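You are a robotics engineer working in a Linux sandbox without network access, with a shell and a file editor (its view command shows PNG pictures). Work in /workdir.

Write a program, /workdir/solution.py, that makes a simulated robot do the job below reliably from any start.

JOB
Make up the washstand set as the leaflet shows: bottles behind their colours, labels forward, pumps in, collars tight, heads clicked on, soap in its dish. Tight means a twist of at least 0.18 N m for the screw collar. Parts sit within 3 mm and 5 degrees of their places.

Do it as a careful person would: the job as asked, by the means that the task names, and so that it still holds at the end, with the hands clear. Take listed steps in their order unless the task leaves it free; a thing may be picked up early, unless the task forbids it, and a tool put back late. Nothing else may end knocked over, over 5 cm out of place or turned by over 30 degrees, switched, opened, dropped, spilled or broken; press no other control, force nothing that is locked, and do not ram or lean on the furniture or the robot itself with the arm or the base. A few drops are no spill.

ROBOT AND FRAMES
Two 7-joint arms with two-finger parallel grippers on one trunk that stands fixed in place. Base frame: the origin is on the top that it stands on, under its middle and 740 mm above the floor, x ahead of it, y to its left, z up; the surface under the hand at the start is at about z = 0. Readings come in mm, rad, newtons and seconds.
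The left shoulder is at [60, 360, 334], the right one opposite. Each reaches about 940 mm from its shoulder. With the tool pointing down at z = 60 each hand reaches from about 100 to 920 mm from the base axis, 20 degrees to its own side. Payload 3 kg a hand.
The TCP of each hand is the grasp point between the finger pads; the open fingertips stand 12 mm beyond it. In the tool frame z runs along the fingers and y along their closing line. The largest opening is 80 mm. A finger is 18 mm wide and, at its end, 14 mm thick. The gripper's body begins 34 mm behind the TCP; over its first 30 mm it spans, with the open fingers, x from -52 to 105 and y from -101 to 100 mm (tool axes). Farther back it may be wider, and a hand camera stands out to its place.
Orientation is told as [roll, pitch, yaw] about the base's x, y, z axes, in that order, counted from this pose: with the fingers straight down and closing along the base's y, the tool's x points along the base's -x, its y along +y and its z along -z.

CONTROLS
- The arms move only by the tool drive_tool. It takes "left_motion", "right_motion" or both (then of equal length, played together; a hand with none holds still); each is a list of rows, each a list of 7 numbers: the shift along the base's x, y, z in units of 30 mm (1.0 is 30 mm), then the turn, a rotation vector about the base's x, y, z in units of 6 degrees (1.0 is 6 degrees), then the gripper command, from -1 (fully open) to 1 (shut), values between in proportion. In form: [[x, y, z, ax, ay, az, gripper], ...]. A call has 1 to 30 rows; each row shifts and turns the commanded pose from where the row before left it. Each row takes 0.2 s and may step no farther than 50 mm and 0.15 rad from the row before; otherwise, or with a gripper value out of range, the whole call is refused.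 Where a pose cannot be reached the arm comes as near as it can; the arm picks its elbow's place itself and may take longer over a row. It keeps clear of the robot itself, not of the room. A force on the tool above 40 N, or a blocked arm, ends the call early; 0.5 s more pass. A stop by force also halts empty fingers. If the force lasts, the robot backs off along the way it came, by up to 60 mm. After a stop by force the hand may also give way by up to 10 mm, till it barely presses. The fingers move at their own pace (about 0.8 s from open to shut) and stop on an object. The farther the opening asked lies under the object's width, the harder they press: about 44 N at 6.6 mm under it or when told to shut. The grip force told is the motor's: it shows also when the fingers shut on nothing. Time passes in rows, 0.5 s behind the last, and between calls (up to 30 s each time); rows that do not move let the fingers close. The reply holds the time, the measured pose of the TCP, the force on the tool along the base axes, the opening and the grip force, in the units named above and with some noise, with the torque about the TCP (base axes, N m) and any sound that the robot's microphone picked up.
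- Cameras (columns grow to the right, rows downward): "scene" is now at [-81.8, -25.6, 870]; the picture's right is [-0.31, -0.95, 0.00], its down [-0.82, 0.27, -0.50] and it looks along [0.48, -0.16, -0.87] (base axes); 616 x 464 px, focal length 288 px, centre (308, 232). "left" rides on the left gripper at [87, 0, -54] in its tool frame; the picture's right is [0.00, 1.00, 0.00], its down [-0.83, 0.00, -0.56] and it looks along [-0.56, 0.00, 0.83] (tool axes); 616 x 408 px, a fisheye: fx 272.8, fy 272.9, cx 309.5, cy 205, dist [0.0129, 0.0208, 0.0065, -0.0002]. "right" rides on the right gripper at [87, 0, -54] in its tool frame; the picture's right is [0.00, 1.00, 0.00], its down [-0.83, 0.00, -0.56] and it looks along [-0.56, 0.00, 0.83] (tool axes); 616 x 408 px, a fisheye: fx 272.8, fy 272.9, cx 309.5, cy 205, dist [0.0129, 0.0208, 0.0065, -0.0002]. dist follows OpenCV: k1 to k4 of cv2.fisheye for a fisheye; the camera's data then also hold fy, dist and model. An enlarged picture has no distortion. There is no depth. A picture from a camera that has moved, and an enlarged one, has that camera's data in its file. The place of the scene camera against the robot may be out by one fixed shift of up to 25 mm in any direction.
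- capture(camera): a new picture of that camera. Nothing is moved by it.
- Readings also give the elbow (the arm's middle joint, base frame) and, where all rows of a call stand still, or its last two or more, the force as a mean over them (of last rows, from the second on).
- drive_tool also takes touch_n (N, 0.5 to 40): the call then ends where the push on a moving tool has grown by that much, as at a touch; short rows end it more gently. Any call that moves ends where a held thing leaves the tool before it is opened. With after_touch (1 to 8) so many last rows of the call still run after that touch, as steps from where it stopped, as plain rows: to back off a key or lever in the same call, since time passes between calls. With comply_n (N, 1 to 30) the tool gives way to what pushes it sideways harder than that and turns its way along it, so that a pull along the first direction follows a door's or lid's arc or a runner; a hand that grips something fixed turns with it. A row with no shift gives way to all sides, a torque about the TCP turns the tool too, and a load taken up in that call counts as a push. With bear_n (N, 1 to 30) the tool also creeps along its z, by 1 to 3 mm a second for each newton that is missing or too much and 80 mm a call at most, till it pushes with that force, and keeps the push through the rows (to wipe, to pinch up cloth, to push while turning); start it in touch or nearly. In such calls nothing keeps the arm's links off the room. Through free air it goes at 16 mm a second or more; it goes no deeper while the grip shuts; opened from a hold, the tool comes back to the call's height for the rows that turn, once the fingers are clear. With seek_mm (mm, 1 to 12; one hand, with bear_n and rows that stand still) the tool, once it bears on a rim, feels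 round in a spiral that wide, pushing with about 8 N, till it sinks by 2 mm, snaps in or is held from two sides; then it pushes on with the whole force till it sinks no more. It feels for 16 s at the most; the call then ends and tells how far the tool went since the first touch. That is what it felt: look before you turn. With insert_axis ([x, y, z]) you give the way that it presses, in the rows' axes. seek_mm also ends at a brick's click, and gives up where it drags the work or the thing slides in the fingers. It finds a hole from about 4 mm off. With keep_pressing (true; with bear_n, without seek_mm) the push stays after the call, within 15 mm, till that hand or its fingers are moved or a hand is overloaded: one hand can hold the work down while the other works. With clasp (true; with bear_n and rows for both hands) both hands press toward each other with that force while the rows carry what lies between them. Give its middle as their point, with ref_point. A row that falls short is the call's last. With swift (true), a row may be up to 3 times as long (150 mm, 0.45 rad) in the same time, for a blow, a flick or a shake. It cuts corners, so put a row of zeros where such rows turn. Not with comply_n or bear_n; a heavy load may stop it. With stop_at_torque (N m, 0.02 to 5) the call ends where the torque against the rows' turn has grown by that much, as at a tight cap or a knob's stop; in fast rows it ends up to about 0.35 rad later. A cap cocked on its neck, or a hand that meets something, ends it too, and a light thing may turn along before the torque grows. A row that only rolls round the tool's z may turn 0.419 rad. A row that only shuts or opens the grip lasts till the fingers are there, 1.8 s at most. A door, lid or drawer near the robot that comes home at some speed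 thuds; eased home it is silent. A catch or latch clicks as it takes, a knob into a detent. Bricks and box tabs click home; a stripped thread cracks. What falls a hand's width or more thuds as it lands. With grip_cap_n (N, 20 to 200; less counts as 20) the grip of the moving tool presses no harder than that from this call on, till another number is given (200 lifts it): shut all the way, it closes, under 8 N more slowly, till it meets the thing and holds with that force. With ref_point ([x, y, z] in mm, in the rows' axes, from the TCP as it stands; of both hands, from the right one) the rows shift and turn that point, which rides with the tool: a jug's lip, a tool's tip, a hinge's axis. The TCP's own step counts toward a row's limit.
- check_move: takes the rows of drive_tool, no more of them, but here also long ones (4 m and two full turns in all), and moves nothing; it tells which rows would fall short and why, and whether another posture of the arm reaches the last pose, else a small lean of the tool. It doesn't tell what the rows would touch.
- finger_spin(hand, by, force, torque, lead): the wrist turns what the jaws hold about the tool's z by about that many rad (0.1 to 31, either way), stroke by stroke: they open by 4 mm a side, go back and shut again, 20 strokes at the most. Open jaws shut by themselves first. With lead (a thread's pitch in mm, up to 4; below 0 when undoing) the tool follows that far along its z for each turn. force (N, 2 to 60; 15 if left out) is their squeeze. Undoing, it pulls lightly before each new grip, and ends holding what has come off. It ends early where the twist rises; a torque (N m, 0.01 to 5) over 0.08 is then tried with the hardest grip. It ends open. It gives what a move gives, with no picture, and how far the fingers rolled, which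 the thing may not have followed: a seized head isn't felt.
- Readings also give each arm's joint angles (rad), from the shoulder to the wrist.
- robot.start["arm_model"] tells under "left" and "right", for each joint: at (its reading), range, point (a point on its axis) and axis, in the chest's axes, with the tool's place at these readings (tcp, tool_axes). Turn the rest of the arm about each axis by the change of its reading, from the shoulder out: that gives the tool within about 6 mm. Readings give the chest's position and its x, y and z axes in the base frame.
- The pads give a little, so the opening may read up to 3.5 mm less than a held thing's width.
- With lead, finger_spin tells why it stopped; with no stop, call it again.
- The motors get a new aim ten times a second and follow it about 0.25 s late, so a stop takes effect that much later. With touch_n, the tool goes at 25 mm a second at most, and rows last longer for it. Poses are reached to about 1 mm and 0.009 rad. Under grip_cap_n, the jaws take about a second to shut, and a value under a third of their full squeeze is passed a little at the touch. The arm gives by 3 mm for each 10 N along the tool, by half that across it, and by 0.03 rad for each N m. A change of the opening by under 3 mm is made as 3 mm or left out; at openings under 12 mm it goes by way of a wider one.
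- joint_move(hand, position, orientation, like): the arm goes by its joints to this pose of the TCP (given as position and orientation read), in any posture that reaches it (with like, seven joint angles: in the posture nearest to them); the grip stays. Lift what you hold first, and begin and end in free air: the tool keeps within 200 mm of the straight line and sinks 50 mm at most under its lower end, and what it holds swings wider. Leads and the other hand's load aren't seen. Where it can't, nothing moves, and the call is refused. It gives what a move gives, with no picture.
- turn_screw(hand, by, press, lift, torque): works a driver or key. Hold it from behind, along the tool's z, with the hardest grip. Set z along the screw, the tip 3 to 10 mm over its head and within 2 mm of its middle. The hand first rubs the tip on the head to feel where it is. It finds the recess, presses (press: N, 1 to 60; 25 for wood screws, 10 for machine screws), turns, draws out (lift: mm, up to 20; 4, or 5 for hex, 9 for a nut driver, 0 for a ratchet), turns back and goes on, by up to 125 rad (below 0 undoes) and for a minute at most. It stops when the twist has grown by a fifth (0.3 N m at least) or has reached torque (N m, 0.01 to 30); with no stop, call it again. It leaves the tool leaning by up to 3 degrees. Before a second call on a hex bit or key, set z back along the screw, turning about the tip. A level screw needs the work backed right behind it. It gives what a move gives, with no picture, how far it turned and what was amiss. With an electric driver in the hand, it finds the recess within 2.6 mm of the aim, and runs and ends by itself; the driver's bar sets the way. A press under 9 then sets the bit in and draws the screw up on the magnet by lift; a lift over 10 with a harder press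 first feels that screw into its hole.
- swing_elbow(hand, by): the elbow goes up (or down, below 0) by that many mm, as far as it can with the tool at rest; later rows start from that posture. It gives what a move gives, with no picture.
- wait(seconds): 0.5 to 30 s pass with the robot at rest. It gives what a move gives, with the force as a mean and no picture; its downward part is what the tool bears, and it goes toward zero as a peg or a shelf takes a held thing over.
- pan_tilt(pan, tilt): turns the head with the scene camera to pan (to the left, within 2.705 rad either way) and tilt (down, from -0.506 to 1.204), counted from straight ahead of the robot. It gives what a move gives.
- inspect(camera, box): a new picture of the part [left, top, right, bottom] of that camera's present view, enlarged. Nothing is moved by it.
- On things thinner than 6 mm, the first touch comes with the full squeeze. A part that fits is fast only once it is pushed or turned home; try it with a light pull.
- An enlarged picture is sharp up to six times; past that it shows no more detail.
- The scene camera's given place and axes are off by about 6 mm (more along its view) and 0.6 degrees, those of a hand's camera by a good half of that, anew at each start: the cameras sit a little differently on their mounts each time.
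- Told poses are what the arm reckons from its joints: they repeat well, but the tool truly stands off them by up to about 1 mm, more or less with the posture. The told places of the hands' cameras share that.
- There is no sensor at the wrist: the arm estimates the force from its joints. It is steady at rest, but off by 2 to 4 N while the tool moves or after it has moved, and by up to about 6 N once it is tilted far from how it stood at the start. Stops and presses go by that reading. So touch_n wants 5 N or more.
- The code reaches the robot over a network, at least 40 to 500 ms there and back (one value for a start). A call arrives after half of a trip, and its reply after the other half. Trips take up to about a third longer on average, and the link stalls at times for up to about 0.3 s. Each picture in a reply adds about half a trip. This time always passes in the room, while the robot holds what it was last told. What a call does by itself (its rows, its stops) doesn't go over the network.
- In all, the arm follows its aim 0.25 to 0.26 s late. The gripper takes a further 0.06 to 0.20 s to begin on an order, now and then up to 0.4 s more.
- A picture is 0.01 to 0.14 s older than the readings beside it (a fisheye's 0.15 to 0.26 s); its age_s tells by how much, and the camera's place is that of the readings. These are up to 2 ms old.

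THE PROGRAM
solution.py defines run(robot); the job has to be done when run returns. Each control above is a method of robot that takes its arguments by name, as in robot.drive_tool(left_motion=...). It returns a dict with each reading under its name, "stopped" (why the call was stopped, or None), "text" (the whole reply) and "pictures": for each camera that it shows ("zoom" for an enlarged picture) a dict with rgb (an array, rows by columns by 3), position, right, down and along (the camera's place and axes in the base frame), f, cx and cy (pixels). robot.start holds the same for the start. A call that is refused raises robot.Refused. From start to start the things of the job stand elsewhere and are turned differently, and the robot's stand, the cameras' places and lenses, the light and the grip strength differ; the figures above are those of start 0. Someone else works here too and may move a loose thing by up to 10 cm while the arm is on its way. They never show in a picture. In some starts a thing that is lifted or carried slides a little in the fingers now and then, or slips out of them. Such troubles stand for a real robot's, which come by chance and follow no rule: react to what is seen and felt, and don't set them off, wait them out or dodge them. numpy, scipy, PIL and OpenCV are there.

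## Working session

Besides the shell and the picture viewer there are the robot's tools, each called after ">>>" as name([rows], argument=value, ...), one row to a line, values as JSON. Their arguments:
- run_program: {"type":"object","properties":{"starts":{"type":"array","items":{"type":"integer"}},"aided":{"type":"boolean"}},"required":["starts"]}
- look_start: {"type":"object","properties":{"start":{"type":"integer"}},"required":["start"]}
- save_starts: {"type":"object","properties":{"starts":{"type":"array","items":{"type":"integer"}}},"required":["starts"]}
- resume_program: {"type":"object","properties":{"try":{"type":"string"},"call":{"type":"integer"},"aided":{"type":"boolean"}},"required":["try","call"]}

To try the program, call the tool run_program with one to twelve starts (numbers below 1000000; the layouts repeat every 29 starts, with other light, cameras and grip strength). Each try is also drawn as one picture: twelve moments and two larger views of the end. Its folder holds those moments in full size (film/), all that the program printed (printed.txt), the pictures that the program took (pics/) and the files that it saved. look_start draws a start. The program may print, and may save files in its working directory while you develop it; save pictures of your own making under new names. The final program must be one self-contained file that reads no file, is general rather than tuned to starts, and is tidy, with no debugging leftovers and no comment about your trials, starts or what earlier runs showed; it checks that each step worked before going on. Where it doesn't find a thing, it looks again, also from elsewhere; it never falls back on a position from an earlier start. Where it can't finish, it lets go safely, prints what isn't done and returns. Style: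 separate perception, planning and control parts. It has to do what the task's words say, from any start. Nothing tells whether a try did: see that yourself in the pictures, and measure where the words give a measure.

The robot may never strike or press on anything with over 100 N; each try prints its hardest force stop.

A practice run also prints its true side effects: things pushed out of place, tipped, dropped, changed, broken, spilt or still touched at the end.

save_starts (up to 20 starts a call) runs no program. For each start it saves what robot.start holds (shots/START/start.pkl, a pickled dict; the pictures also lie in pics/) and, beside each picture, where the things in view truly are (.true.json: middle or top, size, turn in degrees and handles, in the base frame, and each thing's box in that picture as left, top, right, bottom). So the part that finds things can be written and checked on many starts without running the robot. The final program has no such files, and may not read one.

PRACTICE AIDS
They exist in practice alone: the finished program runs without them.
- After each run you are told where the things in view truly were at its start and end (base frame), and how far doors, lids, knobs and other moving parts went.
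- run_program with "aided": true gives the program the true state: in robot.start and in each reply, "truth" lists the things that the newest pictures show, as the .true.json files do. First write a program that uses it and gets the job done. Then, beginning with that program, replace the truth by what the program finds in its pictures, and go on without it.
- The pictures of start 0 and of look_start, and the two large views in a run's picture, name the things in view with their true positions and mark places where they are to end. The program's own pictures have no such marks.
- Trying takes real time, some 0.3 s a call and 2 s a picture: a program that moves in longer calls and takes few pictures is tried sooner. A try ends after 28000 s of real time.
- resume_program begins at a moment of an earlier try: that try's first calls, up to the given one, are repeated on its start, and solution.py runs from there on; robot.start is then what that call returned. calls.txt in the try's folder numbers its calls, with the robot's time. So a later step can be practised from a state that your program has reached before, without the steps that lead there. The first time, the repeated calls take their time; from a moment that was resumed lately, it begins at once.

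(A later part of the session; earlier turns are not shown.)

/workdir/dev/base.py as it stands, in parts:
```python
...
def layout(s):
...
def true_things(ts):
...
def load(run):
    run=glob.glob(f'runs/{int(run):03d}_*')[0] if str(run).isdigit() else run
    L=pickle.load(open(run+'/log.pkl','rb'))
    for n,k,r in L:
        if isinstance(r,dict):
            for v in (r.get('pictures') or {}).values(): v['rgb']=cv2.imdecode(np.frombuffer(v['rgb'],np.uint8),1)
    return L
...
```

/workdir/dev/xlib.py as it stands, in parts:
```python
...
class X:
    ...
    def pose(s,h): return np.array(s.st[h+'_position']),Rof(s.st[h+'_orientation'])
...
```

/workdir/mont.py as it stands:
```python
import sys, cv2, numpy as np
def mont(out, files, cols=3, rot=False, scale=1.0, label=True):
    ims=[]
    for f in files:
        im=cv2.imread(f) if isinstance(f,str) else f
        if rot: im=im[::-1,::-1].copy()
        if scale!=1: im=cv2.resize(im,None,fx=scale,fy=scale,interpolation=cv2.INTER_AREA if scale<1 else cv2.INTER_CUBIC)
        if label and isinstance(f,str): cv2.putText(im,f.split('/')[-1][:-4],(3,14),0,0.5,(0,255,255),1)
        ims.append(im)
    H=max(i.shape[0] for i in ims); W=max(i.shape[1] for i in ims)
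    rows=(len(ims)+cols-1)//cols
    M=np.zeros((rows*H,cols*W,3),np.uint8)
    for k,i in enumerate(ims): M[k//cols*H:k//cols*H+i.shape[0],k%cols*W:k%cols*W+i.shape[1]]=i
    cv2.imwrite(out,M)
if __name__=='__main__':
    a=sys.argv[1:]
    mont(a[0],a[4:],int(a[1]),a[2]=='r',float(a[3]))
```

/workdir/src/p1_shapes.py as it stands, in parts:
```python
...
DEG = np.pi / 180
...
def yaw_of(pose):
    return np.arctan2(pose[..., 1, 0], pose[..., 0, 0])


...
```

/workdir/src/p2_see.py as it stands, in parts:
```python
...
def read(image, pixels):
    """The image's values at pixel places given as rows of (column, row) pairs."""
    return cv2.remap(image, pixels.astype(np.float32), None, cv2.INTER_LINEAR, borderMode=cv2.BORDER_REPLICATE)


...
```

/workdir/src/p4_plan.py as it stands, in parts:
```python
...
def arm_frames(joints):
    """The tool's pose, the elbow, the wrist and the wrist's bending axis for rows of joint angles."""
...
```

```bash
cd /workdir && for s in 12 22; do echo "-- $s"; grep "==\|TROUBLE\|calibr\|again\|limit\|REFUS" runs/043_start$s/dbg.txt | sed 's/  */ /g' | cut -c1-125 | head -34; done; python3 - <<'E'
exec(open('dev/base.py').read())
L=pickle.load(open('runs/043_start12/log.pkl','rb'))
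i0=next(i for i,(n,k,r) in enumerate(L) if isinstance(r,dict) and '84 N' in r['text'])
for i in range(i0-3,i0+2):
    n,k,r=L[i]
    if n=='joint_move': print(i,n,np.round(k['position']),'like',np.array(k['like']),'' if isinstance(r,dict) else 'REF')
    if isinstance(r,dict) and 'right_joint angles' in r:
        q=np.array(r['right_joint angles']); T,e,w,ax=arm_frames(q[None]); print('   ',i,n,np.round(r['right_position']),q,'wrist',w[0].round(),'F',r['right_force'],r['right_torque'])
E
```

```text
-- 12
[27] calibrated 0.9391805377720871 [-0.37 3.7 3.79] [ 0.04 0.27 -0.33] 4 |err [0.2 0.6 0.1] yaw 0.1 tilt 0.1/0
[63] == collar cost 42.3 lean 26 t 98.2 DETOUR CRAMPED
[73] joint_move: stopped (right hand): the force on the tool passed its limit at 84 N (the readings are from after the stop);
[73] TROUBLE the arm was stopped: stopped (right hand): the force on the tool passed its limit at 84 N (the readings are from
[91] caddy again 0.61 3.2
[100] calibrated 0.9493877551020408 [-0.37 3.7 3.79] [ 0.04 0.27 -0.33] 4 |err [0.1 0.7 0.1] yaw 0.0 tilt 0.1/0
[100] == collar cost 55.5 lean 29 t 167.1 DETOUR CRAMPED
[109] REFUSED joint_move it found no way there; nothing moved
[112] REFUSED joint_move it found no way there; nothing moved
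[117] TROUBLE the hand did not get down to the collar
[141] caddy again 0.96 0.4
[141] == collar cost 59.5 lean 29 t 229.2 DETOUR CRAMPED
[158] REFUSED joint_move it found no way there; nothing moved
[165] REFUSED joint_move it found no way there; nothing moved
[184] == LEFT ('install', 'bottle', '0')
[209] calibrated 0.9640564826700898 [-0.57 -0.74 -5.28] [ 0. 0.25 -0.18] 4 |err [ 0. 0.8 -0.1] yaw 0.0 tilt 0.1/0
[209] == yellow bottle cost 8.8 lean 20 t 338.9 
[233] == green bottle cost 7.7 lean 20 t 312.9 
[258] == purple bottle cost 6.7 lean 0 t 432.8 
[278] == pump cost 4.9 lean 27 t 464.8 
[298] == pump cost 3.6 lean 20 t 504.5 
[318] == pump cost 2.7 lean 0 t 544.1 
[337] == collar cost 9.5 lean 30 t 582.1 
[495] == collar cost 8.4 lean 20 t 856.0 
[516] == LEFT ('tighten', '1')
[587] == collar cost 10.3 lean 34 t 903.1 
[682] == head cost 6.6 lean 27 t 1229.0 
[714] == head cost 6.3 lean 20 t 1281.3 
[741] == LEFT ('install', 'head', '2')
[744] TROUBLE a part cannot be gripped where it is
[759] caddy again 0.83 1.8
[769] == head cost 2.7 lean 0 t 1368.6 
[799] == LEFT ('install', 'soap', 'dish')
[802] TROUBLE a part cannot be gripped where it is
-- 22
[26] calibrated 0.9412117576484703 [4.17 2.02 0.52] [ 0.02 -0.16 -0.39] 4 |err [ 0. -0.8 0.1] yaw -0.3 tilt 0.2/0
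[60] == LEFT ('install', 'bottle', '0')
[82] calibrated 0.45555555555555555 [ 1.72 -3. -7.04] [-0.17 0.22 -0.11] 4 |err [-44.2 42. 0. ] yaw -0.4 tilt 0.0/0
[82] TROUBLE the caddy is not where it seemed to be
[101] caddy again 0.58 3.9
[110] calibrated 0.9523809523809523 [4.17 2.02 0.52] [ 0.02 -0.16 -0.39] 4 |err [-0.1 -0.8 0.1] yaw -0.3 tilt 0.1/0
[112] == yellow bottle cost 7.2 lean 10 t 160.4 
[132] == green bottle cost 19.0 lean 0 t 196.5 DETOUR 
[150] == green bottle cost 6.4 lean 0 t 228.1 
[169] == purple bottle cost 11.1 lean 20 t 261.6 
[181] REFUSED joint_move it found no way there; nothing moved
[209] == pump cost 2.7 lean 10 t 319.3 
[228] == pump cost 2.7 lean 0 t 357.2 
[247] == pump cost 2.7 lean 0 t 397.1 
[266] == collar cost 6.5 lean 10 t 435.1 
[369] == collar cost 5.7 lean 0 t 615.5 
[389] == LEFT ('tighten', '1')
[411] calibrated 0.9273104880581516 [-0.43 2.35 -8. ] [-0.1 0.46 0.06] 4 |err [-0.4 -0.8 0.2] yaw -0.2 tilt 0.2/0
[493] == collar cost 6.0 lean 0 t 658.5 
[580] == head cost 5.7 lean 10 t 1012.3 
[612] == head cost 4.5 lean 0 t 1060.5 
[640] drive_tool: stopped in row 3 (right hand): the force on the tool passed its limit at 41 N (the readings are from after 
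[643] == LEFT ('install', 'head', '2')
[646] TROUBLE a part cannot be gripped where it is
[661] caddy again 0.9 1.6
[669] == head cost 2.8 lean 0 t 1138.0 
[696] == LEFT ('install', 'soap', 'dish')
[699] == soap cost 36.6 lean 34 t 1112.7 DETOUR 
[711] REFUSED joint_move it found no way there; nothing moved
[741] == soap cost 12.0 lean 6 t 1254.2 
70 joint_move [481. -43. 274.] like [ 1.55 -0.18 -0.9   2.47 -1.05  0.47  0.27] 
    70 joint_move [482. -43. 274.] [ 1.48 -0.16 -0.84  2.48 -1.03  0.45  0.26] wrist [ 367. -144.  439.] F [0.3, 1.1, -0.6] [-0.08, 0.16, -0.08]
71 joint_move [ 496. -132.  181.] like [ 1.1   0.11 -0.8   2.49 -1.67 -0.05 -0.07] 
    71 joint_move [ 497. -132.  180.] [ 1.04  0.11 -0.73  2.49 -1.68 -0.04 -0.07] wrist [ 425. -241.  364.] F [0.9, 0.5, -1.1] [-0.01, 0.06, -0.2]
72 joint_move [ 357. -281.   82.] like [ 0.65  0.4  -0.69  2.51 -2.29 -0.56 -0.41] 
    72 joint_move [ 358. -281.   82.] [ 0.64  0.39 -0.68  2.51 -2.3  -0.56 -0.4 ] wrist [ 434. -374.  272.] F [-0.3, 0.8, 0.1] [0.04, -0.09, -0.11]
73 joint_move [ 249. -394.   41.] like [ 0.4   0.54 -0.69  2.62 -2.52 -0.49 -0.65] 
    73 joint_move [ 290. -360.   50.] [ 0.5   0.49 -0.7   2.59 -2.42 -0.52 -0.6 ] wrist [ 391. -440.  235.] F [0.2, 2.8, -0.7] [-0.33, -0.07, 0.12]
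    74 drive_tool [ 290. -360.  103.] [ 0.33  0.26 -0.46  2.57 -2.85 -0.57 -0.11] wrist [ 414. -407.  285.] F [-0.4, 1.5, 0.0] [-0.26, -0.13, -0.11]
```

```bash
cd /workdir && rm -rf src_v5 && cp -r src src_v5 && (seq 0 28 | OMP_NUM_THREADS=1 OPENBLAS_NUM_THREADS=1 xargs -n 1 -P 2 python3 dev/stub.py > tmp/stub_all.txt 2>&1; sed -E 's/(out[0-9]+\/[0-9]+s|rrt [0-9]+s)(; )?//g' tmp/stub_all.txt | sort -n | cut -c1-230 > tmp/stub_short.txt); cat tmp/stub_short.txt
```

```text
Still running in the background as job /tmp/bash_jobs.1000/13112021fdc1 (pid 16586).
```

```bash
cd /workdir; cat /tmp/bash_jobs.1000/13112021fdc1/rc 2>/dev/null; wc -l tmp/stub_all.txt; cat tmp/stub_short.txt 2>/dev/null
```

```text
0
29 tmp/stub_all.txt
0 24s 210 soap c20 l10 ; 
1 21s 200 
2 25s 206 
3 150s 65 rrt FAIL 6s; rrt FAIL 7s; rrt FAIL 7s; rrt FAIL 7s; rrt FAIL 6s; rrt FAIL 7s; rrt FAIL 7s; rrt FAIL 7s; label green bottle False 2; yellow bottle c17 l10 ; rrt FAIL 6s; rrt FAIL 7s; rrt FAIL 6s; rrt FAIL 7s; rrt FAIL 6s;
4 25s 168 green bottle c21 l20 D; aside green bottle 0; 
5 26s 177 green bottle c22 l34 D; aside green bottle 0; 
6 52s 157 rrt FAIL 6s; rrt FAIL 5s; 
7 56s 122 rrt FAIL 6s; rrt FAIL 6s; rrt FAIL 6s; rrt FAIL 6s; 
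8 25s 170 soap c16 l3 
9 25s 73 soap c14 l3 ; 
10 31s 160 
11 157s 280 rrt FAIL 6s; rrt FAIL 7s; rrt FAIL 6s; rrt FAIL 6s; rrt FAIL 6s; rrt FAIL 7s; rrt FAIL 6s; rrt FAIL 7s; label green bottle False 2; rrt FAIL 6s; rrt FAIL 7s; rrt FAIL 7s; rrt FAIL 7s; rrt FAIL 7s; rrt FAIL 7s; rrt FAIL
12 37s 277 collar c42 l26 DC; aside collar 0; strokes of 45 lean 41; soap c25 l3 D; aside soap 0
13 26s 62 collar c19 l20 ; soap c17 l3 ; 
14 29s 177 
15 30s 101 strokes of 30 lean -30; collar c15 l48 ; soap c18 l15 ; 
16 25s 238 
17 27s 198 
18 68s 198 rrt FAIL 6s; rrt FAIL 8s; rrt FAIL 7s; rrt FAIL 7s; 
19 26s 123 
20 26s 185 green bottle c14 l10 ; soap c14 l6 
21 60s 153 soap c40 l23 DC; aside soap 0; strokes of 45 lean 27; collar c18 l20 ; collar c37 l23 DC; aside collar 0; soap c16 l3 D; aside soap 0; == LEFT install; sweep 5; cal 4; 
22 21s 132 
23 43s 155 soap c22 l34 D; aside soap 0; soap c15 l0 ; rrt FAIL 5s; 
24 424s 258 green bottle c24 l41 D; aside green bottle 0; soap c26 l10 D; rrt FAIL 8s; rrt FAIL 9s; TROUBLE there is no free way for the arm; unreach free_hand [  22. -124.  134.]; rrt FAIL 8s; rrt FAIL 9s; rrt FAIL 8s; rrt FAIL 8
25 33s 94 
26 19s 192 green bottle c19 l0 D; aside green bottle 0; == LEFT tighten; sweep 5; cal 4; collar c14 l48 ; collar c15 l48 
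27 30s 119 strokes of 30 lean -30; 
28 24s 195 green bottle c22 l34 D; aside green bottle 0; strokes of 45 lean 20
```

```bash
cd /workdir && for k in 24 3 11; do grep "^$k " tmp/stub_all.txt | sed -E 's/(out[0-9]+\/[0-9]+s|rrt [0-9]+s)(; )?//g; s/(rrt FAIL [0-9]+s; )+/F.. /g' | cut -c1-600; done; python3 - <<'E'
exec(open('dev/base.py').read())
for k in (24,3,11,7,18,6): print(k,[(t.name[:6],*t.pose[:2,3].round().astype(int).tolist(),round(yaw_of(t.pose)/DEG)) for t in true_things(layout(k)) if t.name in('soap','caddy','leaflet','green bottle')])
E
grep "^24\|^3 " /workdir/tmp/*.txt | grep -v stub_ | cut -c1-200 | head -5; cat runs/035_start24/printed.txt
```

```text
24 424s 258 green bottle c24 l41 D; aside green bottle 0; soap c26 l10 D; F.. TROUBLE there is no free way for the arm; unreach free_hand [  22. -124.  134.]; F.. unreach let_go [  22. -124.   55.]; F.. TROUBLE no pink soap was found; unreach let_go [  22. -124.  110.]; F.. TROUBLE no pink soap was found; unreach let_go [  22. -124.  165.]; F.. TROUBLE no pink soap was found; unreach let_go [  22. -124.  220.]; UNDONE
3 150s 65 F.. label green bottle False 2; yellow bottle c17 l10 ; F.. green bottle c21 l20 D; aside green bottle 0; strokes of 45 lean 41; 
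11 157s 280 F.. label green bottle False 2; F.. green bottle c24 l10 D; aside green bottle 0; soap c14 l6 ; 
24 [('caddy', 317, -140, -86), ('green ', 69, 146, -30), ('soap', 22, -127, 172), ('leafle', 585, 36, -41)]
3 [('caddy', 284, -171, 164), ('green ', 104, 84, -64), ('soap', 396, -26, 147), ('leafle', 527, 77, -48)]
11 [('caddy', 426, -185, -163), ('green ', 48, -100, -18), ('soap', 294, -328, -66), ('leafle', 586, 38, -41)]
7 [('caddy', 341, -159, -139), ('green ', 68, -128, -15), ('soap', 419, -320, 55), ('leafle', 588, 50, -41)]
18 [('caddy', 362, -255, -96), ('green ', 100, -160, -27), ('soap', 399, -6, 98), ('leafle', 568, 51, -43)]
6 [('caddy', 366, -91, -33), ('green ', 75, 140, -41), ('soap', 250, -175, 130), ('leafle', 485, 135, -48)]
/workdir/tmp/o.txt:3 p:-30/9 g:-10/12 y:0/7 p:27/5 p:-20/4 p:-10/3 c:27/9 c:20/8 c:0/6 h:10/28 h:10/5 h:0/3 soap:NONE(pick 3 put 5) 11.9s
/workdir/tmp/o1.txt:3 p:-30/9 g:-10/12[s0,3 g4,34] y:0/7 p:27/5 p:-20/4 p:-10/3 c:27/9 c:20/8 c:0/6 h:20/8 h:10/5 h:0/3 s:-6/12[s0,0 g12,4] 5.8s
/workdir/tmp/s1.txt:3 91s 66 [collar t180 r238]; [head t68 r490]; soap c38 l23 DC; aside soap 0; yellow bottle c17 l10 ; green bottle c18 l10 ; collar c92 l150 D; aside collar 100; collar c30 l60 D; a
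/workdir/tmp/s2.txt:3 51s 66 [yellow bottle t90 r222]; [pump t85 r364]; [soap t90 r405]; yellow bottle c23 l60 D; aside yellow bottle 0; yellow bottle c21 l27 D; aside yellow bottle 0; green bottle c1
Mishap: the soap sits badly in the fingers.
The washstand set is made up.
```

```bash
cd /workdir && ls && ls src dev tmp | head -120 && cat tmp/stub_short.txt | cut -c1-220 | head -80
```

```text
dev
mont.py
pics
runs
shots
solution.py
src
src_v1
src_v2
src_v3
src_v4
src_v5
start0
tmp
dev:
ba.py
ba2.py
base.py
build.py
colstat.py
draw.py
e0.npy
ed.py
ends.py
g.sh
kin0.py
lint.py
look_hand.py
m_bottle.py
m_mast.py
m_rest.py
measure.py
ml.py
par.sh
probe.py
rec.py
scan.py
show.py
stub.py
sum.py
t_cal.py
t_find.py
t_fit.py
t_held.py
t_id.py
t_label.py
t_lay.py
t_maps.py
t_pink.py
t_plan.py
t_route.py
t_soap.py
truth.py
x2.py
x3.py
x4.py
x5.py
x6.py
xlib.py
y1.py
z1.py
z10.py
z2.py
z3.py
z4.py
z5.py
z6.py
z7.py
z8.py
z9.py

src:
p1_shapes.py
p1b_models.py
p2_see.py
p3_find.py
p4_plan.py
p5_control.py
p6_job.py

tmp:
1_149.png
1_168.png
2_146.png
2_164.png
3_150.png
3_169.png
4_132.png
4_150.png
a.png
a1.py
a2.py
a3.py
a4.py
a5.py
a6.py
a7.py
b.png
b1.py
b2.py
b3.py
c.png
c1.py
c2.py
c3.py
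c4.py
c5.py
d.png
d13.py
desc.pkl
e.png
e1.py
e2.py
e3.py
e4.py
e40.py
e41.py
e42.py
e5.py
e6.py
e7.py
e8.py
f1.py
f2.py
f3.py
f4.py
f5.py
final_a.py
g1.py
h1.py
h2.py
h3.py
h4.py
jm.pkl
0 24s 210 soap c20 l10 ; 
1 21s 200 
2 25s 206 
3 150s 65 rrt FAIL 6s; rrt FAIL 7s; rrt FAIL 7s; rrt FAIL 7s; rrt FAIL 6s; rrt FAIL 7s; rrt FAIL 7s; rrt FAIL 7s; label green bottle False 2; yellow bottle c17 l10 ; rrt FAIL 6s; rrt FAIL 7s; rrt FAIL 6s; rrt FAIL 7s; rr
4 25s 168 green bottle c21 l20 D; aside green bottle 0; 
5 26s 177 green bottle c22 l34 D; aside green bottle 0; 
6 52s 157 rrt FAIL 6s; rrt FAIL 5s; 
7 56s 122 rrt FAIL 6s; rrt FAIL 6s; rrt FAIL 6s; rrt FAIL 6s; 
8 25s 170 soap c16 l3 
9 25s 73 soap c14 l3 ; 
10 31s 160 
11 157s 280 rrt FAIL 6s; rrt FAIL 7s; rrt FAIL 6s; rrt FAIL 6s; rrt FAIL 6s; rrt FAIL 7s; rrt FAIL 6s; rrt FAIL 7s; label green bottle False 2; rrt FAIL 6s; rrt FAIL 7s; rrt FAIL 7s; rrt FAIL 7s; rrt FAIL 7s; rrt FAIL 7s
12 37s 277 collar c42 l26 DC; aside collar 0; strokes of 45 lean 41; soap c25 l3 D; aside soap 0
13 26s 62 collar c19 l20 ; soap c17 l3 ; 
14 29s 177 
15 30s 101 strokes of 30 lean -30; collar c15 l48 ; soap c18 l15 ; 
16 25s 238 
17 27s 198 
18 68s 198 rrt FAIL 6s; rrt FAIL 8s; rrt FAIL 7s; rrt FAIL 7s; 
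19 26s 123 
20 26s 185 green bottle c14 l10 ; soap c14 l6 
21 60s 153 soap c40 l23 DC; aside soap 0; strokes of 45 lean 27; collar c18 l20 ; collar c37 l23 DC; aside collar 0; soap c16 l3 D; aside soap 0; == LEFT install; sweep 5; cal 4; 
22 21s 132 
23 43s 155 soap c22 l34 D; aside soap 0; soap c15 l0 ; rrt FAIL 5s; 
24 424s 258 green bottle c24 l41 D; aside green bottle 0; soap c26 l10 D; rrt FAIL 8s; rrt FAIL 9s; TROUBLE there is no free way for the arm; unreach free_hand [  22. -124.  134.]; rrt FAIL 8s; rrt FAIL 9s; rrt FAIL 8s; 
25 33s 94 
26 19s 192 green bottle c19 l0 D; aside green bottle 0; == LEFT tighten; sweep 5; cal 4; collar c14 l48 ; collar c15 l48 
27 30s 119 strokes of 30 lean -30; 
28 24s 195 green bottle c22 l34 D; aside green bottle 0; strokes of 45 lean 20
```

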